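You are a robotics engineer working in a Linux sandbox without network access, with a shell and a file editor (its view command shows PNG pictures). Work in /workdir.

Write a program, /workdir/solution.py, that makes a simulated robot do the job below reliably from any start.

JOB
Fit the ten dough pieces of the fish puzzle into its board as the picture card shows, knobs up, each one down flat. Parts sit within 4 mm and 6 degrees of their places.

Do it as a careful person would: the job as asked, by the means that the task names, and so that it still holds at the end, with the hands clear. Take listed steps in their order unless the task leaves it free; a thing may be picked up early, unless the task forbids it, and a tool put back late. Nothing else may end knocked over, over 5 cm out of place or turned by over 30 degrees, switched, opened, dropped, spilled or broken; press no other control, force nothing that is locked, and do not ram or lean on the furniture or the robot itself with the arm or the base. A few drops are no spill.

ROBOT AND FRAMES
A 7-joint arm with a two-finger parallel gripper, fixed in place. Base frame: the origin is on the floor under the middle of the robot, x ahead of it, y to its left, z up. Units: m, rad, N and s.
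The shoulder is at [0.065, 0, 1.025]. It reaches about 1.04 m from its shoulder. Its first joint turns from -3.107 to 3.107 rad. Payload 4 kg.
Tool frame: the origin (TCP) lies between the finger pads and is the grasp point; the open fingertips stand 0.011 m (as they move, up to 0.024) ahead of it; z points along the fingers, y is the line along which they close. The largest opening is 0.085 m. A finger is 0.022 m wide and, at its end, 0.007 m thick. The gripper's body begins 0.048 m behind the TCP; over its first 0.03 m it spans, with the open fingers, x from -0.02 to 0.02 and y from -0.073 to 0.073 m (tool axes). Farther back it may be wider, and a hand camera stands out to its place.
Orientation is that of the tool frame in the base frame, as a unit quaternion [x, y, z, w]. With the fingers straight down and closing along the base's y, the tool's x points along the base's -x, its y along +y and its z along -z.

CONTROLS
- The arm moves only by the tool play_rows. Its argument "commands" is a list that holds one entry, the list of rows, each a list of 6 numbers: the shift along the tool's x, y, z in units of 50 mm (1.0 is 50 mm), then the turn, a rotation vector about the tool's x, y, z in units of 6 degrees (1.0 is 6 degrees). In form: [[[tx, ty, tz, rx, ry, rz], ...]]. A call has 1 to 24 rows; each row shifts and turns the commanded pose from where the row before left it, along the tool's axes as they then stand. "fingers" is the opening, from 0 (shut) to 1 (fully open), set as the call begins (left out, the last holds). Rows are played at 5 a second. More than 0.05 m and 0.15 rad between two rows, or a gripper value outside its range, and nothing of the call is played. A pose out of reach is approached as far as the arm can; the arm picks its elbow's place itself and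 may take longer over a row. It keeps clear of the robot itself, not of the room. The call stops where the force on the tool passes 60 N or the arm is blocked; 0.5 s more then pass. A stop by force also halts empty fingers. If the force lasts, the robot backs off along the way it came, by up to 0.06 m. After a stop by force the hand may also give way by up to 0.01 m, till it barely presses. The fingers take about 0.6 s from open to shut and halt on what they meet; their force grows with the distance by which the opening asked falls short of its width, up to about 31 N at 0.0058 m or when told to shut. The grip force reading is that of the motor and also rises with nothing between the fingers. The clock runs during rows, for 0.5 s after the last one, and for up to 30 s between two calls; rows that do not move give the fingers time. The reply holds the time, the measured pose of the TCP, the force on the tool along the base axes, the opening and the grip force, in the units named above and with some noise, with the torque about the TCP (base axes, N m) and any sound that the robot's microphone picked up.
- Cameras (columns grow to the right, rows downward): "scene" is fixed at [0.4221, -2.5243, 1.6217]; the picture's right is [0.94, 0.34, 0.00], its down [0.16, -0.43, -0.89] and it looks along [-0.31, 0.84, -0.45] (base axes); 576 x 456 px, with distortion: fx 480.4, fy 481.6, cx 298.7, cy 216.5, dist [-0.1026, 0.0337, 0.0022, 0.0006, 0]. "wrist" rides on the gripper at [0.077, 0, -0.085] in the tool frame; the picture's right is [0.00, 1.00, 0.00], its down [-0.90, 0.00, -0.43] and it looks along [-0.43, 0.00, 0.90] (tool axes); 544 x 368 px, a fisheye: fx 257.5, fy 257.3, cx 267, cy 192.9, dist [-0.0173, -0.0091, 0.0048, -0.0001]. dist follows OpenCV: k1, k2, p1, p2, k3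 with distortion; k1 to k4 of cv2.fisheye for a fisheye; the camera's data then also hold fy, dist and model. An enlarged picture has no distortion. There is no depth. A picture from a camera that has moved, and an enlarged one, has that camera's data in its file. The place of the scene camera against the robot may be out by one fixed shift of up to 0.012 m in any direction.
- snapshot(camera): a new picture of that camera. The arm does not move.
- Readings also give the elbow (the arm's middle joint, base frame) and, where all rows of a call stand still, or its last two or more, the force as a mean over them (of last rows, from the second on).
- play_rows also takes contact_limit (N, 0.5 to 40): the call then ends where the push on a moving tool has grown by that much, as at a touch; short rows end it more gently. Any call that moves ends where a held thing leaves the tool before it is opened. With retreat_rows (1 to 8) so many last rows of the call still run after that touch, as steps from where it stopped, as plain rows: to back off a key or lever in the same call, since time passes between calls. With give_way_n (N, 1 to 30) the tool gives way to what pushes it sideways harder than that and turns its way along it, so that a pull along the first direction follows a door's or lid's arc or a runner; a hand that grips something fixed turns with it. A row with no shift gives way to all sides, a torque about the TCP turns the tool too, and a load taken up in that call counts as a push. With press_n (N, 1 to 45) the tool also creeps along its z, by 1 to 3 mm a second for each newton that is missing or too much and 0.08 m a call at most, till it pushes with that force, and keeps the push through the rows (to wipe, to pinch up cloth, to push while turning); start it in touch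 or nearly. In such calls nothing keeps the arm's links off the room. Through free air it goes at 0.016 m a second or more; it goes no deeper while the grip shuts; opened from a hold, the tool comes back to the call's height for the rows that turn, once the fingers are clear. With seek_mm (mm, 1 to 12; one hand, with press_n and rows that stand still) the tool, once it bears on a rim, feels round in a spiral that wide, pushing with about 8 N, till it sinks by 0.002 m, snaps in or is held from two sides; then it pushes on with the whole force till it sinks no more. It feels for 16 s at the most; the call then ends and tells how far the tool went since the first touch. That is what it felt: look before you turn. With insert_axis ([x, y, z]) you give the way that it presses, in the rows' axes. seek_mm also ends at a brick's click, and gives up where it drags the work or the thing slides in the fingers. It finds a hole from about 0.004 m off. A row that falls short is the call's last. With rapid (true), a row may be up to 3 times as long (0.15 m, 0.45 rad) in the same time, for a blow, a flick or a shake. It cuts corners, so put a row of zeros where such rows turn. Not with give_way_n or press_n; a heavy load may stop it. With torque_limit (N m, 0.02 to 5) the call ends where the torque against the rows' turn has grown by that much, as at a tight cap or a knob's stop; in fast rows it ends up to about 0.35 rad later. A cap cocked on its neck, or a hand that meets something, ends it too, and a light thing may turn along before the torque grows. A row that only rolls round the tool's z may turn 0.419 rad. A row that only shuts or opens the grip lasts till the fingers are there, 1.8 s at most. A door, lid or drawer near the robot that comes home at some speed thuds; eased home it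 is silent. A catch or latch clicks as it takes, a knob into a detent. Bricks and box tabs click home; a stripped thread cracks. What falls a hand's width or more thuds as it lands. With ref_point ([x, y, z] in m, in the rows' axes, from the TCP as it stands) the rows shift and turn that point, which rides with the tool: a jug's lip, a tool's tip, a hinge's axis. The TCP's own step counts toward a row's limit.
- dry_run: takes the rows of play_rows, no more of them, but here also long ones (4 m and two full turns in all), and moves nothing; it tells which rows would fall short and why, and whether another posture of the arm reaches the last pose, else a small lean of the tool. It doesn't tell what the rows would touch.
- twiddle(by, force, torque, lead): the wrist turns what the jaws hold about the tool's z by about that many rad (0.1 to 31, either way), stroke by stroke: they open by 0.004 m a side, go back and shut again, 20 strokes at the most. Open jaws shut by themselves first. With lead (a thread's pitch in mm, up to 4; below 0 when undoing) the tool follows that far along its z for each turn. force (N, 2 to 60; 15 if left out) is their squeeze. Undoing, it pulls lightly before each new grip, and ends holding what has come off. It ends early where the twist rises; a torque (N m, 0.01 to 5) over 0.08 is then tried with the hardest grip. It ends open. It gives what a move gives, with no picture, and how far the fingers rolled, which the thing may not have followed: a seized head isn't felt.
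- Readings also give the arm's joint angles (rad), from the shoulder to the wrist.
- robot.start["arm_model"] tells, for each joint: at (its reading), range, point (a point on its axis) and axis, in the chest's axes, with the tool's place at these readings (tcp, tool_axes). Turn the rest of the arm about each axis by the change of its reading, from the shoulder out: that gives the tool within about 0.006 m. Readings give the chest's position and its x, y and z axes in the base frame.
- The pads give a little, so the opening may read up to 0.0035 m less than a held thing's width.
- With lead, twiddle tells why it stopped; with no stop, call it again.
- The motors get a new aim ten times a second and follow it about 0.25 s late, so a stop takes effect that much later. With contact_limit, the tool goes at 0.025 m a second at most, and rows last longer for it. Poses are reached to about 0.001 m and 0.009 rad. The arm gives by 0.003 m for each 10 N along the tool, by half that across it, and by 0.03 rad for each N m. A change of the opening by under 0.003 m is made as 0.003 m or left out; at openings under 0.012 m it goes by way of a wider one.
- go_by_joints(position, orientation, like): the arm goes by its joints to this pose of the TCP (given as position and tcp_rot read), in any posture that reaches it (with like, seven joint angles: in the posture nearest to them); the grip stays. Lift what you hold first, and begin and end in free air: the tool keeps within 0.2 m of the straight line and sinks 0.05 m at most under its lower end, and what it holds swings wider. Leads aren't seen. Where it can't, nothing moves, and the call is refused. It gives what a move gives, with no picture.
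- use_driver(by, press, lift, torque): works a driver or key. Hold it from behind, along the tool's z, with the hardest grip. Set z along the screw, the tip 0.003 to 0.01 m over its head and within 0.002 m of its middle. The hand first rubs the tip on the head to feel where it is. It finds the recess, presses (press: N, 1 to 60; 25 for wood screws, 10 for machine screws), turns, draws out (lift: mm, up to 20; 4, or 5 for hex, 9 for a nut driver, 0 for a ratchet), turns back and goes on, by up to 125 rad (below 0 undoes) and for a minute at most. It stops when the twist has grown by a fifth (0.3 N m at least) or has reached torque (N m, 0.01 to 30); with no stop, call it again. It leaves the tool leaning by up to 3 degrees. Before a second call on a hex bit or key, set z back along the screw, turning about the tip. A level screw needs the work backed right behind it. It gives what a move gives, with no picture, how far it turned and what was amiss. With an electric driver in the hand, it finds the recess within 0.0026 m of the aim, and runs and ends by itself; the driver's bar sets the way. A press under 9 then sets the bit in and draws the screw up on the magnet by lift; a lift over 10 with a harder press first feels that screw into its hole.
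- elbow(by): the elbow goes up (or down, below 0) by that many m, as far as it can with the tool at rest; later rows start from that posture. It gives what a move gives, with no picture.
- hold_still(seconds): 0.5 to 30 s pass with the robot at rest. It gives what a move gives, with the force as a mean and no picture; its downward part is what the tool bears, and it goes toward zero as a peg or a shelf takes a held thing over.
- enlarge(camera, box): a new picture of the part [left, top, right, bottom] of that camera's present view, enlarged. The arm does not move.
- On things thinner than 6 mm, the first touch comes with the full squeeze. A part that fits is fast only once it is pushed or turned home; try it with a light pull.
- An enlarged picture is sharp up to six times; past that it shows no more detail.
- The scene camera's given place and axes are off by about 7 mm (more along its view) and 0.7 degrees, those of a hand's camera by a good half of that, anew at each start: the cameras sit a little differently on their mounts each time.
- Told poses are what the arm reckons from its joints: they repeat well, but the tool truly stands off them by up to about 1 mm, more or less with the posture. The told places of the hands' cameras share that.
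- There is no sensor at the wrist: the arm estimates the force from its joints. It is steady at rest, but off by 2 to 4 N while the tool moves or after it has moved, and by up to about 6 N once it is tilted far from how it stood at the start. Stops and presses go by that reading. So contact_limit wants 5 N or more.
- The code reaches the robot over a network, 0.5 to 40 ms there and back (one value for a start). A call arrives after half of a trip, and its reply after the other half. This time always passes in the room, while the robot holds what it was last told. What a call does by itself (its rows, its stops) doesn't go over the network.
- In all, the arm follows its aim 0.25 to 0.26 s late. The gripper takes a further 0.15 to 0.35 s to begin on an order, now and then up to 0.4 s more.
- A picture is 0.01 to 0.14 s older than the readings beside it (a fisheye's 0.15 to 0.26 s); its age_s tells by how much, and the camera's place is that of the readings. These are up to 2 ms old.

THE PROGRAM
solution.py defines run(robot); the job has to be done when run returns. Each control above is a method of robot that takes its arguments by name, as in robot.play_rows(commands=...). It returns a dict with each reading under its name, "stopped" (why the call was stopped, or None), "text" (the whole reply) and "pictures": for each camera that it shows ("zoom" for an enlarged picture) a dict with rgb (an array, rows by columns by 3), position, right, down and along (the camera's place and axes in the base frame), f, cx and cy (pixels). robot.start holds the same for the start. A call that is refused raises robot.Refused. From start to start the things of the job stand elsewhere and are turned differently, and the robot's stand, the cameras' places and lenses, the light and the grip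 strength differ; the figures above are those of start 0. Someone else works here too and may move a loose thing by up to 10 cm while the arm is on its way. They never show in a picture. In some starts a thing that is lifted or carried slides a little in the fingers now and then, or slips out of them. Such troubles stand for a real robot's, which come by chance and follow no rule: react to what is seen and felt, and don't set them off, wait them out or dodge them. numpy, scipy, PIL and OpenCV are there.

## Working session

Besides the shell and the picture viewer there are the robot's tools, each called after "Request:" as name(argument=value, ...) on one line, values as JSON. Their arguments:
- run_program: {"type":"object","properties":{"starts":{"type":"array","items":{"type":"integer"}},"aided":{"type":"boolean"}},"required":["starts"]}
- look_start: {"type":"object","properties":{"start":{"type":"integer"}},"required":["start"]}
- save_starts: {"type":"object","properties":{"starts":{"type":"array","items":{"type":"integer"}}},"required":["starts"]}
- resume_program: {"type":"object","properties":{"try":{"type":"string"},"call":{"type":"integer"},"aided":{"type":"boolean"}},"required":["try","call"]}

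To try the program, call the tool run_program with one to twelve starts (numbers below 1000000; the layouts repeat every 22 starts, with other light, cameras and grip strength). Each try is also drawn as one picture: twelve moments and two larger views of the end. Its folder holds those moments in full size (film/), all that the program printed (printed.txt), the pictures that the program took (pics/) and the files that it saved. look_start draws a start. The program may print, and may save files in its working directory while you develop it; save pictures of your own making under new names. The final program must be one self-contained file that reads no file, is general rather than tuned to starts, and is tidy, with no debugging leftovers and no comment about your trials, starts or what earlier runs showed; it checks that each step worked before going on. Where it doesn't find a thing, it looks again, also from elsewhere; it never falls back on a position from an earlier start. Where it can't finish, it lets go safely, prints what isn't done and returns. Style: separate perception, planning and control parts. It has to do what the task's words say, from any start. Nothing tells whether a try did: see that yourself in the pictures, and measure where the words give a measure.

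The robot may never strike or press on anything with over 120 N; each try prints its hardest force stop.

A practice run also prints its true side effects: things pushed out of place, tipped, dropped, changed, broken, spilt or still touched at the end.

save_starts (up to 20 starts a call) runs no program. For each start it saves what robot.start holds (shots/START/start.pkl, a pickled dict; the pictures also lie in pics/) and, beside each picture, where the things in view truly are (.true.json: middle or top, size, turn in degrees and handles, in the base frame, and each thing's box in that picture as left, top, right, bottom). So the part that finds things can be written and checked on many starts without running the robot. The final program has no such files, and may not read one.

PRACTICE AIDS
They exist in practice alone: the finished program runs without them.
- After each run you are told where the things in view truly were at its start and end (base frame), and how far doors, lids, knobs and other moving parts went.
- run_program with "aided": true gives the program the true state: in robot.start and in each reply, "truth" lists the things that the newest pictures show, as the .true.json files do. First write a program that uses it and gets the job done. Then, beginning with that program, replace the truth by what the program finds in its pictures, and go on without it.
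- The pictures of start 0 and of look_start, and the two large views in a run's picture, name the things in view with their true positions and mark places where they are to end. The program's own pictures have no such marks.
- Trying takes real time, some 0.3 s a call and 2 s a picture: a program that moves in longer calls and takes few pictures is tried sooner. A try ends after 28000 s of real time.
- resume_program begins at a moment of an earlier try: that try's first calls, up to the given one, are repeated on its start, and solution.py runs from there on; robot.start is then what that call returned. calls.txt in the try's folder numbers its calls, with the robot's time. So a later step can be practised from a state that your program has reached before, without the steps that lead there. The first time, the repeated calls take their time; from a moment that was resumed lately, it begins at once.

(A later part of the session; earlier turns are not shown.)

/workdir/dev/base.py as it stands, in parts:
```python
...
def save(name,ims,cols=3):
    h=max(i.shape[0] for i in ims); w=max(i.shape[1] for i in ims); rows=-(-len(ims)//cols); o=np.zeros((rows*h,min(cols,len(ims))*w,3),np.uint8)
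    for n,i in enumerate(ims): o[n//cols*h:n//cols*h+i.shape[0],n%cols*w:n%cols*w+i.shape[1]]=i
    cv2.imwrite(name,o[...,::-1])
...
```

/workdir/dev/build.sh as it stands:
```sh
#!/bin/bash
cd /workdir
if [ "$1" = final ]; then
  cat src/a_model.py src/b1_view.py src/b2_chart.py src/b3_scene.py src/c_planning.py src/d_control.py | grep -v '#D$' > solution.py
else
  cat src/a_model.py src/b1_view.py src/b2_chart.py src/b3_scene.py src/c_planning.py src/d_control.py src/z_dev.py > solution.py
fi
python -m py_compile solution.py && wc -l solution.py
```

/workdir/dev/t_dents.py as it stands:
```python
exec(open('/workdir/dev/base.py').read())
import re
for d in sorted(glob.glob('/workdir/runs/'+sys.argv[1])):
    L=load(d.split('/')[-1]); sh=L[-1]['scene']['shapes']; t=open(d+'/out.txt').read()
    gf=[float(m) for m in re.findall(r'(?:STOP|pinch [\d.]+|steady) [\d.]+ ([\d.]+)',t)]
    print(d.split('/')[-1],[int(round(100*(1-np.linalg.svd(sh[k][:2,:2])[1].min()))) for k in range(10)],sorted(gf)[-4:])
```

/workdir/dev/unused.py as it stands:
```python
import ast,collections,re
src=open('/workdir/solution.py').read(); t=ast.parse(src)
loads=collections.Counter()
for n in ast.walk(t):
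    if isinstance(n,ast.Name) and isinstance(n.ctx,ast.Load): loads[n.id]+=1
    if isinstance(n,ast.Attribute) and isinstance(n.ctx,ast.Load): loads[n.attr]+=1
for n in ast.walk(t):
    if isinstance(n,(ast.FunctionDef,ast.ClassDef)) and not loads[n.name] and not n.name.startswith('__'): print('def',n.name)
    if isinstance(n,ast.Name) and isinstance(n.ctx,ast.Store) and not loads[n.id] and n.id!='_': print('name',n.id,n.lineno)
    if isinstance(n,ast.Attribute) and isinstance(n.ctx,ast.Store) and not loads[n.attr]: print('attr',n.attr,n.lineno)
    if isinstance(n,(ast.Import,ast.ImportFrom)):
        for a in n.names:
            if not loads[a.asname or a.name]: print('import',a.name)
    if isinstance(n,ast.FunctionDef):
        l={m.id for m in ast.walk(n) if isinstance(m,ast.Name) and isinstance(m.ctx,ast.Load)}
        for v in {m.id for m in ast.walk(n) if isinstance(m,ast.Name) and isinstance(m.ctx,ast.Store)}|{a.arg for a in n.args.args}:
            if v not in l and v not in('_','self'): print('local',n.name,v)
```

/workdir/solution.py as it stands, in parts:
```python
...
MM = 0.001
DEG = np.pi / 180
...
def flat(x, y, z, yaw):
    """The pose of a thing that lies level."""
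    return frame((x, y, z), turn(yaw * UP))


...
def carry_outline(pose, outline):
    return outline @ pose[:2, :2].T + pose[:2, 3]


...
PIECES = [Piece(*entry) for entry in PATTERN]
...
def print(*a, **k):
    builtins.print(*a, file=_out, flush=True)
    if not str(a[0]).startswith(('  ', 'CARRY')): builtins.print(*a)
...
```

```bash
cd /workdir && python dev/t_dents.py '097*'; awk '/^CARRY/{p=($0~/orange lower/)} p' runs/097_start140/out.txt | grep -E '^CARRY|^The|^While|pinch|steady|STOP|loose|accept|tumbled|confirm orange lower|edge' | sed -E 's/orange lower tail/OT/g; s/ +/ /g' | cut -c1-135 | head -100
```

```text
097_start10 [0, 14, 1, 0, 0, 17, 15, 1, 24, 0] [12.8, 15.9, 18.0, 19.0]
097_start140 [0, 11, 0, 0, 0, 17, 36, 49, 0, 46] [18.6, 23.8, 29.3, 41.9]
097_start3 [0, 0, 1, 1, 0, 0, 9, 1, 3, 3] [8.6, 8.8, 9.0, 9.8]
097_start61 [3, 14, 15, 0, 0, 8, 0, 0, 1, 0] [13.4, 13.7, 14.0, 17.2]
CARRY OT 0.8 16 False t 229.2
 loose [-0.4 0.46 -0. 0. -0. 0.09 0. 0. ] 1.00 80+0 [1. 1. 1. 1.]
 pinch 7.0 0.0092 17.4
 steady 0.0052 29.3
The OT: test dent.
 confirm OT [ 2.34 0.38 0. 0. -0. -5.78 -0.33 0. ] 0.20 26+0 [-0.4 0.55 -3.07 -3.07 -2.9 -0.82 0.06 0. ] 0.23 29+15
 confirm OT [ 2.31 0.47 0. 0. -0. -5.99 -0.32 2.36] 0.23 29+0 [-0.44 0.6 -2.43 -4.14 -3.11 -0.91 0.11 0. ] 0.26 33+19
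 confirm OT [ 1.69 2.26 -0. 0. -0. 0.22 22.41 28.77] 0.67 84+0 [-0.12 0.44 -0.33 -2.54 -0.77 -0.76 1.94 0. ] 0.76 97+16
CARRY OT 2.4 8 False t 749.1
 loose [-0.39 0.58 0. 0. -0. -0. -0. -0. ] 0.88 99+0 [0.99 0.62 1. 1. ]
 pinch 10.78 0.0115 1.4
 steady 0.0111 0.4
The OT: the grip is too weak.
 confirm OT [-0.34 1.41 -0. -0. -0. -5.58 9.28 7.7 ] 0.93 119+0 [ 0.66 0.25 -2.56 -1.05 1.65 -0.15 -0.56 0. ] 0.97 124+12
CARRY OT 2.4 0 False t 770.2
 loose [ 1.33 -0.24 0. -0. 0. -2.32 -0. 0. ] 0.67 72+0 [0.99 0.52 1. 1. ]
The OT: it is not where it was.
 accept [('OT', -19, 0.62, 0.75), ('OT', -19, 0.59, 0.72), ('OT', -20, 0.55, 0.68)]
 accept [('OT', -19, 0.88, 0.9), ('OT', -18, 0.87, 0.88), ('OT', -19, 0.84, 0.86)]
CARRY OT 2.4 0 False t 811.9
 loose [ 0.59 0.16 0. -0. -0. -3.51 0. 0. ] 0.72 76+0 [0.98 0.52 1. 1. ]
 pinch 9.74 0.0104 3.1
 steady 0.0104 3.3
 pinched [ 0.78 1.38 0. -0. -0.01 3.23 1.57 -0. ] 0.76 37+0
 confirm OT [-2.96 0.67 -0. 0. 0. -0.68 8.96 -3. ] 0.99 122+0 [-1.04 0.18 -1.02 -0.73 -3.17 -0.23 -0.74 -0. ] 0.99 127+8
CARRY OT 5.9 8 True t 850.0
 loose [ 1.3 -0.2 0. 0. -0. -0.28 -0. 0. ] 0.71 76+0 [0.88 0.53 1. 1. ]
 pinch 9.0 0.0104 6.8
 steady 0.01 5.2
 pinched [ 0.16 -0.26 0. -0. -0. -0.24 0.13 0. ] 0.97 37+0
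 confirm OT [-1.68 -0.39 -0. -0. 0. 0.37 0.54 -0.25] 0.98 122+0 [-0.81 -0.2 -0.73 0.58 -2.45 -0.18 -0.56 -0. ] 0.99 127+7
 confirm OT [-1.68 -0.38 -0. -0. 0. 0.4 -7.31 -0.2 ] 0.98 122+0 [-0.81 -0.2 -0.68 0.56 -2.47 -0.2 -0.64 -0. ] 0.99 127+7
 confirm OT [ -1.67 -0.38 0. -0. 0. 0.43 -15.16 -0.15] 0.98 122+0 [-0.82 -0.21 -0.63 0.58 -2.48 -0.24 -0.73 -0. ] 0.99 127+7
 confirm OT [ -1.67 -0.37 0. -0. 0. 0.44 -26.82 0.02] 0.98 121+0 [-0.85 -0.19 -0.61 0.48 -2.59 -0.25 -0.92 -0. ] 0.98 126+7
 confirm OT [ 0.13 -0.25 -0. 0. -0. -1.92 12.74 0. ] 0.23 29+0 [-1.87 -0.18 -1.02 1.3 -3.09 -0.15 0.52 -0. ] 0.23 29+18
 accept [('OT', 12, 0.98, 0.98), ('OT', 12, 0.97, 0.98), ('OT', 12, 0.97, 0.98)]
CARRY OT 0.9 8 False t 888.6
 loose [ 1.43 0.48 0. 0. 0. -0.09 -0. 0. ] 0.78 81+0 [0.88 0.53 1. 1. ]
 pinch 8.52 0.0089 9.3
 steady 0.0085 8.3
 pinched [ 0.29 0.41 0. 0. -0. 0.91 1.07 0. ] 0.53 23+0
The OT: it is not between the fingers.
 confirm OT [-1.79 1.21 -0. 0. 0. 11.4 -0.24 -0.69] 0.95 120+0 [-0.83 -0.85 -0.93 2.67 -2.41 0.01 -0.36 -0. ] 0.99 127+8
CARRY OT 1.1 8 False t 914.1
 loose [ 0.92 0.62 0. 0. 0. -0.17 -0. 0. ] 0.78 81+0 [0.88 0.53 1. 1. ]
 pinch 8.49 0.01 6.5
 steady 0.0096 5.0
 pinched [ 0.32 1.44 0.01 0.01 -0.01 5.02 -2.42 -0. ] 1.00 44+0
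 STOP 0.0081 0.1 [-1.2, -1.7, -0.9] [0.5495, 0.2497, 0.831]
The OT: a move was cut short (stopped in row 6: the held thing left the tool; the commanded pose is now the measured one).
 accept [('OT', 174, 0.38, 0.48), ('OT', 174, 0.38, 0.48), ('OT', 174, 0.38, 0.47)]
 tumbled OT -0.35 [0.542 0.256 0.755] [-0.01 0.99 0.17] 80
CARRY OT 0.0 0 True t 976.2
 edge [-179. 0. -10.] 80
 pinch 9.84 0.01 9.2
 steady 0.01 8.9
 accept [('OT', 13, 0.48, 0.48), ('OT', 13, 0.47, 0.47), ('OT', 13, 0.47, 0.47)]
 accept [('OT', 12, 0.51, 0.51), ('OT', 12, 0.5, 0.5), ('OT', 12, 0.49, 0.49)]
 accept [('OT', -5, 0.67, 0.77), ('OT', -6, 0.57, 0.66), ('OT', -5, 0.56, 0.65)]
CARRY OT 0.1 0 True t 1027.5
 edge [-189. 0. -15.] 75
 pinch 8.81 0.0081 41.9
 STOP 0.0129 0.1 [0.3, -1.0, -0.6] [0.5484, 0.1381, 0.7757]
 steady 0.0092 0.0
The OT: its edge is not between the fingers.
 accept [('OT', -4, 0.51, 0.76), ('OT', -3, 0.49, 0.77), ('OT', -3, 0.48, 0.75)]
 accept [('OT', -2, 0.95, 0.98), ('OT', -2, 0.95, 0.98), ('OT', -2, 0.95, 0.98)]
CARRY OT 0.9 8 False t 1093.2
 loose [ 1.52 -1.4 -0. 0. -0. -0.43 0. 0. ] 0.66 75+0 [0.88 0.53 0.86 1. ]
The OT: it is not where it was.
 accept [('OT', -3, 0.53, 0.79), ('OT', -3, 0.5, 0.78), ('OT', -3, 0.48, 0.78)]
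 accept [('OT', -2, 0.98, 0.98), ('OT', -2, 0.98, 0.98), ('OT', -2, 0.98, 0.98)]
CARRY OT 0.9 8 False t 1134.0
 loose [ 1.51 -0.51 0. -0. -0. -0.45 0. 0. ] 0.71 77+0 [0.88 0.53 0.69 1. ]
 pinch 8.52 0.0089 0.0
 steady 0.0089 0.0
The OT: the grip is too weak.
 confirm OT [-1.12 -2.46 -0. -0. 0. 0.97 0.28 0.11] 0.99 127+0 [-1.1 0.03 -0.31 -0.2 -2.93 -0.02 -0.39 0. ] 0.99 127+8
CARRY OT 0.9 8 False t 1155.0
 loose [ 1.25 -0.52 0. -0. -0. -0.48 -0. 0. ] 0.71 77+0 [0.88 0.52 0.69 1. ]
 pinch 7.21 0.0078 0.4
 steady 0.0078 0.0
The OT: the grip is too weak.
 confirm OT [-0.55 -1.87 -0. -0. 0. 1.8 -0.24 -0.05] 0.99 127+0 [-1.22 -0.25 -0.24 0.58 -3.23 -0.02 -0.33 0. ] 0.99 127+8
```

```bash
cd /workdir && dev/build.sh final && grep -c '#D' solution.py; awk 'length>120' solution.py | wc -l; python dev/unused.py; grep -n -i -E 'open\(|pickle|truth|trial[s ]|start [0-9]|debug' solution.py | head; diff dev/final_093.py solution.py | grep -c '^[<>]'; cp solution.py dev/final_098.py; rm -rf dev/src_ctx14; cp -r src dev/src_ctx14; diff dev/final_093.py solution.py | grep '^>' | cut -c1-130
```

```text
2015 solution.py
0
0
1341:        trials = [Stance(point, self.unwound(point, like.yaw + by), tilt).bringing(sight, point)
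1343:        return min(trials, key=lambda trial: self.strain(trial) + ((trial.tilt - wanted) / (8 * DEG)) ** 2
56
> def skew(direction):
>     """The change of shape of a piece whose dent along a direction is turned a little, per depth and angle."""
>     return squash(turn(45 * DEG * UP) @ direction, 1.0) - squash(turn(-45 * DEG * UP) @ direction, 1.0)
> 
> 
> def spread_of(shift, rise, lean, yaw, squashing=0.0, skewing=0):
>     """Allowances for a piece's fit, in millimetres and degrees; `squashing` is a share of its width."""
>     return np.r_[np.array([shift, shift, rise]) * MM, np.array([lean, lean, yaw]) * DEG, squashing, skewing * DEG]
>         dented = [self.shapes[piece] + squash(self.pinched[piece], dent) for dent in (0, 0.08, 0.16, 0.28)]
>         return dented + [np.eye(4)]
>         """A piece near a pose.  It shifts and turns about its knob, along the hand's level axes.
> 
>         The dent of its last grip may be deeper than thought, and may run askew: an oval knob turns in the fingers.
>         """
>         depth = 1 - np.linalg.eigvalsh(shape[:2, :2])[0]
>         narrower, askew = squash(self.pinched[piece], 1.0), depth * skew(self.pinched[piece])
> 
>         def dented(params):
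>             return shape + params[6] * narrower + params[7] * askew
>         fit = fit_outline(views, features, lambda params: rigid(params) @ dented(params), spread, reaches)
>         return Sighting(rigid(fit.params), dented(fit.params), fit)
>         """Records the best of some sightings if it shows most of an outline and has no close rival.
> 
>         A dented outline fits less well, so less of it will do where the knob is plain to see.
>         """
>         knob_seen = sighting.fit.extra >= 10 * len(views)
>         if support < (0.55 if knob_seen else 0.75) or covered < (0.65 if len(views) == 1 else 0.3):
>             (piece, self.fit_piece([view], piece, pose, shape, spread_of(4, 0, 0, 8, 0.04, 6), (5, 3, 1.5)))
>         return self.fit_piece(views, piece, rough.pose, rough.shape, spread_of(3, 5, 8, 5, 0.02, 6), (5, 3, 2, 1.5),
>         sightings = [(piece, self.fit_leaning(views, piece, pose, shape))
>                      for top in tops for piece, pose, shape in self.guesses(views[0], colour, top)]
>         return self.accept([(piece, sighting) for piece, sighting in sightings
>                             if self.knob_misfit(views, piece, sighting.pose) < 0.5], views)
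>         if score < -3 or carry_points(pose, piece.corners)[:, 2].min() < self.height - 8 * MM:
>             sliding = np.r_[np.array([3, 0.4, 3]) * MM, np.array([3, 10, 4]) * DEG, 0.02, 0]
>             level = self.fit_piece([view], piece, pose, shape, spread_of(2, 0, 0, 3, 0.04, 6), (6, 3))
>                 return self.fit_piece([view], piece, level.pose, level.shape, spread_of(1, 0, 0, 2, 0.02, 6), (2, 1))
```

Request:
run_program(starts=[148,149,150,151,152,153,154,155,156,157,158,159])

```text
start 148: the program ran to its end; ended at 570 s after 550 calls; force stops 0; side effects: none; picture: runs/098_start148/film.png
truly, at the start (base frame, m): puzzle board middle [0.477, 0.336, 0.738], turned -45.0 degrees; puzzle piece middle [0.658, 0.16, 0.747], turned 162.0 degrees; puzzle piece middle [0.314, 0.149, 0.747], turned 138.0 degrees; puzzle piece middle [0.562, 0.081, 0.747], turned -21.0 degrees; puzzle piece middle [0.292, 0.258, 0.747], turned 93.0 degrees; puzzle piece middle [0.441, 0.099, 0.747], turned 69.0 degrees; puzzle piece middle [0.272, 0.493, 0.747], turned -102.0 degrees; puzzle piece middle [0.738, 0.305, 0.747], turned -90.0 degrees; puzzle piece middle [0.192, 0.327, 0.747], turned 31.0 degrees; puzzle piece middle [0.542, -0.022, 0.747], turned -60.0 degrees; puzzle piece middle [0.105, 0.428, 0.747], turned -54.0 degrees; picture card middle [0.618, 0.568, 0.858], turned -47.0 degrees
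truly, at the end (base frame, m): puzzle board middle [0.477, 0.336, 0.738], turned -45.0 degrees; puzzle piece middle [0.412, 0.402, 0.755], turned -45.0 degrees; puzzle piece middle [0.468, 0.387, 0.755], turned -44.0 degrees; puzzle piece middle [0.43, 0.349, 0.755], turned -46.0 degrees; puzzle piece middle [0.503, 0.351, 0.755], turned -45.0 degrees; puzzle piece middle [0.465, 0.314, 0.755], turned -45.0 degrees; puzzle piece middle [0.514, 0.302, 0.755], turned -45.0 degrees; puzzle piece middle [0.566, 0.285, 0.755], turned -45.0 degrees; puzzle piece middle [0.526, 0.248, 0.755], turned -45.0 degrees; puzzle piece middle [0.539, 0.377, 0.755], turned -45.0 degrees; puzzle piece middle [0.435, 0.282, 0.755], turned -45.0 degrees; picture card middle [0.618, 0.568, 0.858], turned -47.0 degrees
The purple upper tail: it is not where it was.
The purple upper tail: a move was cut short (stopped in row 7: the held thing left the tool; the commanded pose is now the measured one).
The pink lower middle: a move was cut short (stopped in row 5: the held thing left the tool; the commanded pose is now the measured one).
All ten pieces are down flat in their places.

start 149: the program ran to its end; ended at 507 s after 482 calls; force stops 0; side effects: none; picture: runs/098_start149/film.png
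truly, at the start (base frame, m): puzzle board middle [0.476, 0.441, 0.738], turned -40.0 degrees; puzzle piece middle [0.232, 0.418, 0.747], turned -146.0 degrees; puzzle piece middle [0.537, 0.093, 0.747], turned 141.0 degrees; puzzle piece middle [0.241, 0.756, 0.747], turned 156.0 degrees; puzzle piece middle [0.302, 0.276, 0.747], turned 90.0 degrees; puzzle piece middle [0.328, 0.629, 0.747], turned 102.0 degrees; puzzle piece middle [0.414, 0.237, 0.747], turned 144.0 degrees; puzzle piece middle [0.095, 0.543, 0.747], turned 125.0 degrees; puzzle piece middle [0.478, 0.183, 0.747], turned -73.0 degrees; puzzle piece middle [0.232, 0.531, 0.747], turned -60.0 degrees
truly, at the end (base frame, m): puzzle board middle [0.476, 0.441, 0.738], turned -40.0 degrees; puzzle piece middle [0.405, 0.501, 0.755], turned -39.0 degrees; puzzle piece middle [0.462, 0.491, 0.755], turned -39.0 degrees; puzzle piece middle [0.427, 0.449, 0.755], turned -39.0 degrees; puzzle piece middle [0.5, 0.459, 0.755], turned -39.0 degrees; puzzle piece middle [0.465, 0.418, 0.755], turned -38.0 degrees; puzzle piece middle [0.516, 0.41, 0.755], turned -40.0 degrees; puzzle piece middle [0.57, 0.397, 0.755], turned -40.0 degrees; puzzle piece middle [0.533, 0.357, 0.755], turned -39.0 degrees; puzzle piece middle [0.533, 0.487, 0.755], turned -39.0 degrees; puzzle piece middle [0.438, 0.383, 0.755], turned -40.0 degrees; picture card middle [0.653, 0.637, 0.858], turned -39.0 degrees
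All ten pieces are down flat in their places.

start 150: the program ran to its end; ended at 509 s after 506 calls; force stops 0; side effects: none; picture: runs/098_start150/film.png
truly, at the start (base frame, m): puzzle board middle [0.519, 0.375, 0.738], turned -44.0 degrees; puzzle piece middle [0.694, 0.233, 0.747], turned -13.0 degrees; puzzle piece middle [0.286, 0.304, 0.747], turned 31.0 degrees; puzzle piece middle [0.78, 0.167, 0.747], turned 45.0 degrees; puzzle piece middle [0.397, 0.66, 0.747], turned -61.0 degrees; puzzle piece middle [0.439, 0.198, 0.747], turned -30.0 degrees; puzzle piece middle [0.328, 0.515, 0.747], turned -15.0 degrees; puzzle piece middle [0.615, 0.02, 0.747], turned -167.0 degrees; puzzle piece middle [0.256, 0.411, 0.747], turned -16.0 degrees; puzzle piece middle [0.527, 0.109, 0.747], turned 149.0 degrees; puzzle piece middle [0.173, 0.492, 0.747], turned -76.0 degrees
truly, at the end (base frame, m): puzzle board middle [0.519, 0.375, 0.738], turned -44.0 degrees; puzzle piece middle [0.452, 0.441, 0.755], turned -44.0 degrees; puzzle piece middle [0.509, 0.426, 0.755], turned -44.0 degrees; puzzle piece middle [0.471, 0.386, 0.755], turned -45.0 degrees; puzzle piece middle [0.543, 0.39, 0.755], turned -44.0 degrees; puzzle piece middle [0.506, 0.352, 0.755], turned -44.0 degrees; puzzle piece middle [0.556, 0.341, 0.755], turned -45.0 degrees; puzzle piece middle [0.608, 0.325, 0.755], turned -45.0 degrees; puzzle piece middle [0.567, 0.286, 0.755], turned -44.0 degrees; puzzle piece middle [0.579, 0.417, 0.755], turned -44.0 degrees; puzzle piece middle [0.476, 0.32, 0.755], turned -44.0 degrees; picture card middle [0.771, 0.507, 0.858], turned -51.0 degrees
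truly, parts that move: top drawer slides from 0 (shut) to 475 (open) mm: 0 at the start, 0 to 0 on the way, 0 at the end; mini oven door turns from 0 (shut) to 88 (open) degrees: -0 at the start, -0 to -0 on the way, -0 at the end
The yellow head: it is not where it was.
The orange upper middle: a move was cut short (stopped in row 6: the held thing left the tool; the commanded pose is now the measured one).
All ten pieces are down flat in their places.

start 151: the program ran to its end; ended at 685 s after 643 calls; force stops 0; side effects: none; picture: runs/098_start151/film.png
truly, at the start (base frame, m): puzzle board middle [0.552, 0.39, 0.738], turned -44.0 degrees; puzzle piece middle [0.645, 0.128, 0.747], turned 54.0 degrees; puzzle piece middle [0.341, 0.289, 0.747], turned 145.0 degrees; puzzle piece middle [0.473, 0.134, 0.747], turned -97.0 degrees; puzzle piece middle [0.326, 0.697, 0.747], turned 162.0 degrees; puzzle piece middle [0.403, 0.2, 0.747], turned -66.0 degrees; puzzle piece middle [0.291, 0.495, 0.747], turned -59.0 degrees; puzzle piece middle [0.757, 0.192, 0.747], turned -150.0 degrees; puzzle piece middle [0.244, 0.375, 0.747], turned -141.0 degrees; puzzle piece middle [0.596, 0.036, 0.747], turned -173.0 degrees; puzzle piece middle [0.272, 0.597, 0.747], turned 162.0 degrees
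truly, at the end (base frame, m): puzzle board middle [0.552, 0.39, 0.738], turned -44.0 degrees; puzzle piece middle [0.484, 0.454, 0.755], turned -43.0 degrees; puzzle piece middle [0.542, 0.441, 0.755], turned -43.0 degrees; puzzle piece middle [0.504, 0.401, 0.755], turned -43.0 degrees; puzzle piece middle [0.577, 0.406, 0.755], turned -44.0 degrees; puzzle piece middle [0.54, 0.367, 0.755], turned -43.0 degrees; puzzle piece middle [0.59, 0.356, 0.755], turned -43.0 degrees; puzzle piece middle [0.642, 0.339, 0.755], turned -44.0 degrees; puzzle piece middle [0.602, 0.302, 0.755], turned -43.0 degrees; puzzle piece middle [0.611, 0.432, 0.755], turned -44.0 degrees; puzzle piece middle [0.511, 0.335, 0.755], turned -43.0 degrees; picture card middle [0.693, 0.608, 0.858], turned -43.0 degrees
The purple upper tail: a move was cut short (stopped in row 5: the held thing left the tool; the commanded pose is now the measured one).
The red belly fin: the grip is too weak.
The red belly fin: it has slid in the fingers.
The orange upper middle: it has slid in the fingers.
The orange upper middle: the grip is too weak.
All ten pieces are down flat in their places.

start 152: the program ran to its end; ended at 674 s after 638 calls; force stops 0; side effects: none; picture: runs/098_start152/film.png
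truly, at the start (base frame, m): puzzle board middle [0.555, 0.39, 0.738], turned -46.0 degrees; puzzle piece middle [0.875, 0.312, 0.747], turned -165.0 degrees; puzzle piece middle [0.45, 0.58, 0.747], turned -9.0 degrees; puzzle piece middle [0.772, 0.11, 0.747], turned -38.0 degrees; puzzle piece middle [0.31, 0.613, 0.747], turned 166.0 degrees; puzzle piece middle [0.399, 0.306, 0.747], turned -47.0 degrees; puzzle piece middle [0.297, 0.456, 0.747], turned 142.0 degrees; puzzle piece middle [0.714, 0.224, 0.747], turned 61.0 degrees; puzzle piece middle [0.502, 0.184, 0.747], turned 152.0 degrees; puzzle piece middle [0.653, 0.069, 0.747], turned 76.0 degrees; puzzle piece middle [0.237, 0.51, 0.747], turned -97.0 degrees
truly, at the end (base frame, m): puzzle board middle [0.555, 0.39, 0.738], turned -46.0 degrees; puzzle piece middle [0.49, 0.458, 0.755], turned -45.0 degrees; puzzle piece middle [0.547, 0.442, 0.755], turned -46.0 degrees; puzzle piece middle [0.507, 0.404, 0.755], turned -45.0 degrees; puzzle piece middle [0.581, 0.405, 0.755], turned -46.0 degrees; puzzle piece middle [0.542, 0.368, 0.755], turned -46.0 degrees; puzzle piece middle [0.591, 0.355, 0.755], turned -47.0 degrees; puzzle piece middle [0.643, 0.337, 0.755], turned -47.0 degrees; puzzle piece middle [0.602, 0.3, 0.755], turned -46.0 degrees; puzzle piece middle [0.617, 0.43, 0.755], turned -46.0 degrees; puzzle piece middle [0.511, 0.337, 0.755], turned -47.0 degrees; picture card middle [0.75, 0.575, 0.858], turned -39.0 degrees
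The red upper front: a move was cut short (stopped in row 9: the held thing left the tool; the commanded pose is now the measured one).
The yellow head: a move was cut short (stopped in row 5: the held thing left the tool; the commanded pose is now the measured one).
The yellow head: it is not where it was.
All ten pieces are down flat in their places.

start 153: the program ran to its end; ended at 550 s after 521 calls; force stops 0; side effects: none; picture: runs/098_start153/film.png
truly, at the start (base frame, m): puzzle board middle [0.494, 0.369, 0.738], turned -36.0 degrees; puzzle piece middle [0.662, 0.177, 0.747], turned 160.0 degrees; puzzle piece middle [0.302, 0.231, 0.747], turned 64.0 degrees; puzzle piece middle [0.492, 0.018, 0.747], turned -141.0 degrees; puzzle piece middle [0.209, 0.462, 0.747], turned 50.0 degrees; puzzle piece middle [0.416, 0.104, 0.747], turned 43.0 degrees; puzzle piece middle [0.325, 0.534, 0.747], turned 94.0 degrees; puzzle piece middle [0.597, 0.081, 0.747], turned 6.0 degrees; puzzle piece middle [0.212, 0.294, 0.747], turned -127.0 degrees; puzzle piece middle [0.655, 0.011, 0.747], turned -115.0 degrees; puzzle piece middle [0.116, 0.348, 0.747], turned 3.0 degrees
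truly, at the end (base frame, m): puzzle board middle [0.494, 0.369, 0.738], turned -36.0 degrees; puzzle piece middle [0.419, 0.424, 0.755], turned -36.0 degrees; puzzle piece middle [0.477, 0.418, 0.755], turned -35.0 degrees; puzzle piece middle [0.444, 0.374, 0.755], turned -36.0 degrees; puzzle piece middle [0.516, 0.387, 0.755], turned -36.0 degrees; puzzle piece middle [0.484, 0.345, 0.755], turned -35.0 degrees; puzzle piece middle [0.536, 0.341, 0.755], turned -36.0 degrees; puzzle piece middle [0.589, 0.332, 0.755], turned -35.0 degrees; puzzle piece middle [0.555, 0.289, 0.755], turned -36.0 degrees; puzzle piece middle [0.547, 0.419, 0.755], turned -36.0 degrees; puzzle piece middle [0.459, 0.309, 0.755], turned -36.0 degrees; picture card middle [0.687, 0.546, 0.858], turned -42.0 degrees
truly, parts that move: mini oven door turns from 0 (shut) to 88 (open) degrees: -0 at the start, -0 to -0 on the way, -0 at the end; top drawer slides from 0 (shut) to 475 (open) mm: 0 at the start, 0 to 0 on the way, 0 at the end
The pink lower middle: it is not where it was.
The orange lower tail: the grip is too weak.
All ten pieces are down flat in their places.

start 154: the program ran to its end; ended at 500 s after 481 calls; force stops 0; side effects: none; picture: runs/098_start154/film.png
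truly, at the start (base frame, m): puzzle board middle [0.47, 0.436, 0.738], turned -43.0 degrees; puzzle piece middle [0.701, 0.204, 0.747], turned -49.0 degrees; puzzle piece middle [0.408, 0.248, 0.747], turned -160.0 degrees; puzzle piece middle [0.459, 0.137, 0.747], turned 34.0 degrees; puzzle piece middle [0.308, 0.74, 0.747], turned 21.0 degrees; puzzle piece middle [0.532, 0.074, 0.747], turned -75.0 degrees; puzzle piece middle [0.222, 0.676, 0.747], turned 166.0 degrees; puzzle piece middle [0.56, 0.203, 0.747], turned 51.0 degrees; puzzle piece middle [0.212, 0.435, 0.747], turned 80.0 degrees; puzzle piece middle [0.629, 0.29, 0.747], turned -131.0 degrees; puzzle piece middle [0.089, 0.548, 0.747], turned 162.0 degrees
truly, at the end (base frame, m): puzzle board middle [0.47, 0.436, 0.738], turned -43.0 degrees; puzzle piece middle [0.402, 0.5, 0.755], turned -43.0 degrees; puzzle piece middle [0.459, 0.487, 0.755], turned -43.0 degrees; puzzle piece middle [0.422, 0.446, 0.755], turned -43.0 degrees; puzzle piece middle [0.495, 0.452, 0.755], turned -43.0 degrees; puzzle piece middle [0.459, 0.413, 0.755], turned -43.0 degrees; puzzle piece middle [0.509, 0.403, 0.755], turned -43.0 degrees; puzzle piece middle [0.561, 0.387, 0.755], turned -41.0 degrees; puzzle piece middle [0.521, 0.349, 0.755], turned -43.0 degrees; puzzle piece middle [0.53, 0.479, 0.755], turned -44.0 degrees; puzzle piece middle [0.429, 0.381, 0.755], turned -43.0 degrees; picture card middle [0.612, 0.7, 0.858], turned -44.0 degrees
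truly, parts that move: mini oven door turns from 0 (shut) to 88 (open) degrees: -0 at the start, -0 to -0 on the way, -0 at the end; top drawer slides from 0 (shut) to 475 (open) mm: 0 at the start, 0 to 0 on the way, 0 at the end; second drawer slides from 0 (shut) to 475 (open) mm: 0 at the start, 0 to 0 on the way, 0 at the end
All ten pieces are down flat in their places.

start 155: the program ran to its end; ended at 551 s after 516 calls; force stops 0; side effects: none; picture: runs/098_start155/film.png
truly, at the start (base frame, m): puzzle board middle [0.439, 0.487, 0.738], turned -40.0 degrees; puzzle piece middle [0.577, 0.261, 0.747], turned 6.0 degrees; puzzle piece middle [0.248, 0.331, 0.747], turned 46.0 degrees; puzzle piece middle [0.665, 0.349, 0.747], turned 70.0 degrees; puzzle piece middle [0.43, 0.788, 0.747], turned 71.0 degrees; puzzle piece middle [0.353, 0.295, 0.747], turned 100.0 degrees; puzzle piece middle [0.184, 0.41, 0.747], turned -125.0 degrees; puzzle piece middle [0.467, 0.114, 0.747], turned -101.0 degrees; puzzle piece middle [0.155, 0.551, 0.747], turned -84.0 degrees; puzzle piece middle [0.614, 0.137, 0.747], turned -8.0 degrees; puzzle piece middle [0.105, 0.485, 0.747], turned -139.0 degrees
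truly, at the end (base frame, m): puzzle board middle [0.439, 0.487, 0.738], turned -40.0 degrees; puzzle piece middle [0.368, 0.548, 0.755], turned -40.0 degrees; puzzle piece middle [0.425, 0.537, 0.755], turned -40.0 degrees; puzzle piece middle [0.39, 0.495, 0.755], turned -40.0 degrees; puzzle piece middle [0.463, 0.505, 0.755], turned -40.0 degrees; puzzle piece middle [0.428, 0.464, 0.755], turned -39.0 degrees; puzzle piece middle [0.479, 0.456, 0.755], turned -40.0 degrees; puzzle piece middle [0.532, 0.443, 0.755], turned -40.0 degrees; puzzle piece middle [0.495, 0.403, 0.755], turned -40.0 degrees; puzzle piece middle [0.496, 0.533, 0.755], turned -40.0 degrees; puzzle piece middle [0.401, 0.43, 0.755], turned -39.0 degrees; picture card middle [0.628, 0.641, 0.858], turned -43.0 degrees
truly, parts that move: mini oven door turns from 0 (shut) to 88 (open) degrees: -0 at the start, -0 to -0 on the way, -0 at the end
All ten pieces are down flat in their places.

start 156: the program ran to its end; ended at 698 s after 662 calls; force stops 0; side effects: none; picture: runs/098_start156/film.png
truly, at the start (base frame, m): puzzle board middle [0.529, 0.396, 0.738], turned -45.0 degrees; puzzle piece middle [0.35, 0.307, 0.747], turned 23.0 degrees; puzzle piece middle [0.617, 0.046, 0.747], turned 63.0 degrees; puzzle piece middle [0.315, 0.521, 0.747], turned -139.0 degrees; puzzle piece middle [0.654, 0.213, 0.747], turned 73.0 degrees; puzzle piece middle [0.319, 0.658, 0.747], turned -100.0 degrees; puzzle piece middle [0.495, 0.159, 0.747], turned 127.0 degrees; puzzle piece middle [0.258, 0.431, 0.747], turned 109.0 degrees; puzzle piece middle [0.788, 0.274, 0.747], turned -100.0 degrees; puzzle piece middle [0.152, 0.495, 0.747], turned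 -107.0 degrees
truly, at the end (base frame, m): puzzle board middle [0.529, 0.396, 0.738], turned -45.0 degrees; puzzle piece middle [0.462, 0.463, 0.755], turned -44.0 degrees; puzzle piece middle [0.519, 0.448, 0.755], turned -44.0 degrees; puzzle piece middle [0.482, 0.409, 0.755], turned -45.0 degrees; puzzle piece middle [0.554, 0.411, 0.755], turned -44.0 degrees; puzzle piece middle [0.517, 0.374, 0.755], turned -44.0 degrees; puzzle piece middle [0.566, 0.362, 0.755], turned -44.0 degrees; puzzle piece middle [0.617, 0.345, 0.755], turned -45.0 degrees; puzzle piece middle [0.577, 0.308, 0.755], turned -45.0 degrees; puzzle piece middle [0.59, 0.437, 0.755], turned -44.0 degrees; puzzle piece middle [0.486, 0.343, 0.755], turned -45.0 degrees; picture card middle [0.723, 0.616, 0.858], turned -53.0 degrees
The green rear: a move was cut short (stopped in row 5: the held thing left the tool; the commanded pose is now the measured one).
The orange upper middle: it is not where it was.
The pink lower middle: a move was cut short (stopped in row 5: the held thing left the tool; the commanded pose is now the measured one).
The orange upper middle: a move was cut short (stopped in row 5: the held thing left the tool; the commanded pose is now the measured one).
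The yellow head: it has slid in the fingers.
All ten pieces are down flat in their places.

start 157: the program ran to its end; ended at 497 s after 461 calls; force stops 0; side effects: none; picture: runs/098_start157/film.png
truly, at the start (base frame, m): puzzle board middle [0.448, 0.427, 0.738], turned -43.0 degrees; puzzle piece middle [0.684, 0.2, 0.747], turned 109.0 degrees; puzzle piece middle [0.206, 0.418, 0.747], turned 116.0 degrees; puzzle piece middle [0.544, 0.109, 0.747], turned -32.0 degrees; puzzle piece middle [0.22, 0.738, 0.747], turned -114.0 degrees; puzzle piece middle [0.374, 0.223, 0.747], turned 7.0 degrees; puzzle piece middle [0.183, 0.619, 0.747], turned -60.0 degrees; puzzle piece middle [0.718, 0.426, 0.747], turned -52.0 degrees; puzzle piece middle [0.25, 0.516, 0.747], turned -53.0 degrees; puzzle piece middle [0.557, 0.234, 0.747], turned 68.0 degrees; puzzle piece middle [0.112, 0.441, 0.747], turned 22.0 degrees
truly, at the end (base frame, m): puzzle board middle [0.448, 0.427, 0.738], turned -43.0 degrees; puzzle piece middle [0.38, 0.492, 0.755], turned -43.0 degrees; puzzle piece middle [0.437, 0.478, 0.755], turned -43.0 degrees; puzzle piece middle [0.4, 0.438, 0.755], turned -42.0 degrees; puzzle piece middle [0.473, 0.443, 0.755], turned -42.0 degrees; puzzle piece middle [0.437, 0.405, 0.755], turned -43.0 degrees; puzzle piece middle [0.487, 0.395, 0.755], turned -43.0 degrees; puzzle piece middle [0.539, 0.38, 0.755], turned -43.0 degrees; puzzle piece middle [0.5, 0.341, 0.755], turned -43.0 degrees; puzzle piece middle [0.508, 0.471, 0.755], turned -42.0 degrees; puzzle piece middle [0.409, 0.372, 0.755], turned -43.0 degrees; picture card middle [0.558, 0.673, 0.858], turned -45.0 degrees
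truly, parts that move: mini oven door turns from 0 (shut) to 88 (open) degrees: -0 at the start, -0 to -0 on the way, -0 at the end; top drawer slides from 0 (shut) to 475 (open) mm: 0 at the start, 0 to 0 on the way, 0 at the end
All ten pieces are down flat in their places.

start 158: the program ran to its end; ended at 511 s after 485 calls; force stops 0; side effects: none; picture: runs/098_start158/film.png
truly, at the start (base frame, m): puzzle board middle [0.527, 0.379, 0.738], turned -49.0 degrees; puzzle piece middle [0.338, 0.282, 0.747], turned 103.0 degrees; puzzle piece middle [0.53, 0.07, 0.747], turned -162.0 degrees; puzzle piece middle [0.371, 0.67, 0.747], turned 55.0 degrees; puzzle piece middle [0.444, 0.168, 0.747], turned -35.0 degrees; puzzle piece middle [0.359, 0.532, 0.747], turned 140.0 degrees; puzzle piece middle [0.667, 0.021, 0.747], turned 113.0 degrees; puzzle piece middle [0.284, 0.565, 0.747], turned -37.0 degrees; puzzle piece middle [0.583, 0.134, 0.747], turned 147.0 degrees; puzzle piece middle [0.248, 0.437, 0.747], turned 35.0 degrees
truly, at the end (base frame, m): puzzle board middle [0.527, 0.379, 0.738], turned -49.0 degrees; puzzle piece middle [0.466, 0.451, 0.755], turned -50.0 degrees; puzzle piece middle [0.521, 0.432, 0.755], turned -49.0 degrees; puzzle piece middle [0.481, 0.394, 0.755], turned -48.0 degrees; puzzle piece middle [0.552, 0.392, 0.755], turned -49.0 degrees; puzzle piece middle [0.513, 0.357, 0.755], turned -49.0 degrees; puzzle piece middle [0.562, 0.343, 0.755], turned -49.0 degrees; puzzle piece middle [0.612, 0.322, 0.755], turned -47.0 degrees; puzzle piece middle [0.57, 0.287, 0.755], turned -48.0 degrees; puzzle piece middle [0.591, 0.416, 0.755], turned -49.0 degrees; puzzle piece middle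 [0.481, 0.329, 0.755], turned -49.0 degrees; picture card middle [0.7, 0.582, 0.858], turned -49.0 degrees
truly, parts that move: mini oven door turns from 0 (shut) to 88 (open) degrees: -0 at the start, -0 to -0 on the way, -0 at the end
The purple upper tail: the grip is too weak.
All ten pieces are down flat in their places.

start 159: the program ran to its end; ended at 558 s after 547 calls; force stops 0; side effects: none; picture: runs/098_start159/film.png
truly, at the start (base frame, m): puzzle board middle [0.409, 0.431, 0.738], turned -39.0 degrees; puzzle piece middle [0.687, 0.291, 0.747], turned 32.0 degrees; puzzle piece middle [0.256, 0.311, 0.747], turned -154.0 degrees; puzzle piece middle [0.618, 0.132, 0.747], turned 147.0 degrees; puzzle piece middle [0.221, 0.674, 0.747], turned 41.0 degrees; puzzle piece middle [0.466, 0.073, 0.747], turned -111.0 degrees; puzzle piece middle [0.233, 0.548, 0.747], turned -53.0 degrees; puzzle piece middle [0.522, 0.187, 0.747], turned -25.0 degrees; puzzle piece middle [0.164, 0.42, 0.747], turned -148.0 degrees; puzzle piece middle [0.34, 0.227, 0.747], turned -60.0 degrees; puzzle piece middle [0.035, 0.512, 0.747], turned -44.0 degrees; picture card middle [0.621, 0.604, 0.858], turned -40.0 degrees
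truly, at the end (base frame, m): puzzle board middle [0.409, 0.431, 0.738], turned -39.0 degrees; puzzle piece middle [0.337, 0.49, 0.755], turned -40.0 degrees; puzzle piece middle [0.395, 0.481, 0.755], turned -39.0 degrees; puzzle piece middle [0.359, 0.439, 0.755], turned -39.0 degrees; puzzle piece middle [0.432, 0.448, 0.755], turned -39.0 degrees; puzzle piece middle [0.399, 0.408, 0.755], turned -39.0 degrees; puzzle piece middle [0.451, 0.4, 0.755], turned -39.0 degrees; puzzle piece middle [0.503, 0.388, 0.755], turned -39.0 degrees; puzzle piece middle [0.467, 0.347, 0.755], turned -40.0 degrees; puzzle piece middle [0.465, 0.478, 0.755], turned -40.0 degrees; puzzle piece middle [0.373, 0.374, 0.755], turned -39.0 degrees; picture card middle [0.621, 0.604, 0.858], turned -40.0 degrees
truly, parts that move: mini oven door turns from 0 (shut) to 88 (open) degrees: -0 at the start, -0 to -0 on the way, -0 at the end; top drawer slides from 0 (shut) to 475 (open) mm: 0 at the start, 0 to 0 on the way, 0 at the end
The yellow head: a move was cut short (stopped in row 5: the held thing left the tool; the commanded pose is now the measured one).
The pink lower middle: it has slid in the fingers.
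All ten pieces are down flat in their places.
```

```bash
cd /workdir && cmp solution.py dev/final_098.py && python - <<'E'
exec(open('/workdir/dev/base.py').read())
T={148:"477 336 -45|412 402 -45,468 387 -44,430 349 -46,503 351 -45,465 314 -45,514 302 -45,566 285 -45,526 248 -45,539 377 -45,435 282 -45",
149:"476 441 -40|405 501 -39,462 491 -39,427 449 -39,500 459 -39,465 418 -38,516 410 -40,570 397 -40,533 357 -39,533 487 -39,438 383 -40",
150:"519 375 -44|452 441 -44,509 426 -44,471 386 -45,543 390 -44,506 352 -44,556 341 -45,608 325 -45,567 286 -44,579 417 -44,476 320 -44",
151:"552 390 -44|484 454 -43,542 441 -43,504 401 -43,577 406 -44,540 367 -43,590 356 -43,642 339 -44,602 302 -43,611 432 -44,511 335 -43",
152:"555 390 -46|490 458 -45,547 442 -46,507 404 -45,581 405 -46,542 368 -46,591 355 -47,643 337 -47,602 300 -46,617 430 -46,511 337 -47",
153:"494 369 -36|419 424 -36,477 418 -35,444 374 -36,516 387 -36,484 345 -35,536 341 -36,589 332 -35,555 289 -36,547 419 -36,459 309 -36",
154:"470 436 -43|402 500 -43,459 487 -43,422 446 -43,495 452 -43,459 413 -43,509 403 -43,561 387 -41,521 349 -43,530 479 -44,429 381 -43",
155:"439 487 -40|368 548 -40,425 537 -40,390 495 -40,463 505 -40,428 464 -39,479 456 -40,532 443 -40,495 403 -40,496 533 -40,401 430 -39",
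156:"529 396 -45|462 463 -44,519 448 -44,482 409 -45,554 411 -44,517 374 -44,566 362 -44,617 345 -45,577 308 -45,590 437 -44,486 343 -45",
157:"448 427 -43|380 492 -43,437 478 -43,400 438 -42,473 443 -42,437 405 -43,487 395 -43,539 380 -43,500 341 -43,508 471 -42,409 372 -43",
158:"527 379 -49|466 451 -50,521 432 -49,481 394 -48,552 392 -49,513 357 -49,562 343 -49,612 322 -47,570 287 -48,591 416 -49,481 329 -49",
159:"409 431 -39|337 490 -40,395 481 -39,359 439 -39,432 448 -39,399 408 -39,451 400 -39,503 388 -39,467 347 -40,465 478 -40,373 374 -39"}
ims=[]
for s,t in T.items():
    b,ps=t.split('|'); b=np.array(b.split(),float); ps=np.array([p.split() for p in ps.split(',')],float)
    B=flat(*b[:2]*MM,0,b[2]*DEG)
    want=np.array([carry_outline(B@p.place,(p.outline.min(0)+p.outline.max(0))/2) for p in PIECES])/MM
    print(s,'worst %.1f mm %.0f deg'%(np.linalg.norm(ps[:,:2]-want,axis=1).max(),abs(ps[:,2]-b[2]).max()))
    im=cv2.imread(f'runs/098_start{s}/film.png')[600:1000,660:1260,::-1]; ims.append(cv2.resize(im,(420,280),interpolation=cv2.INTER_AREA))
save('/tmp/v.png',ims,cols=4)
E
```

```text
148 worst 2.9 mm 1 deg
149 worst 2.9 mm 2 deg
150 worst 2.0 mm 1 deg
151 worst 2.3 mm 1 deg
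152 worst 1.8 mm 1 deg
153 worst 2.1 mm 1 deg
154 worst 1.6 mm 2 deg
155 worst 2.1 mm 1 deg
156 worst 2.3 mm 1 deg
157 worst 3.0 mm 1 deg
158 worst 2.7 mm 2 deg
159 worst 2.2 mm 1 deg
```

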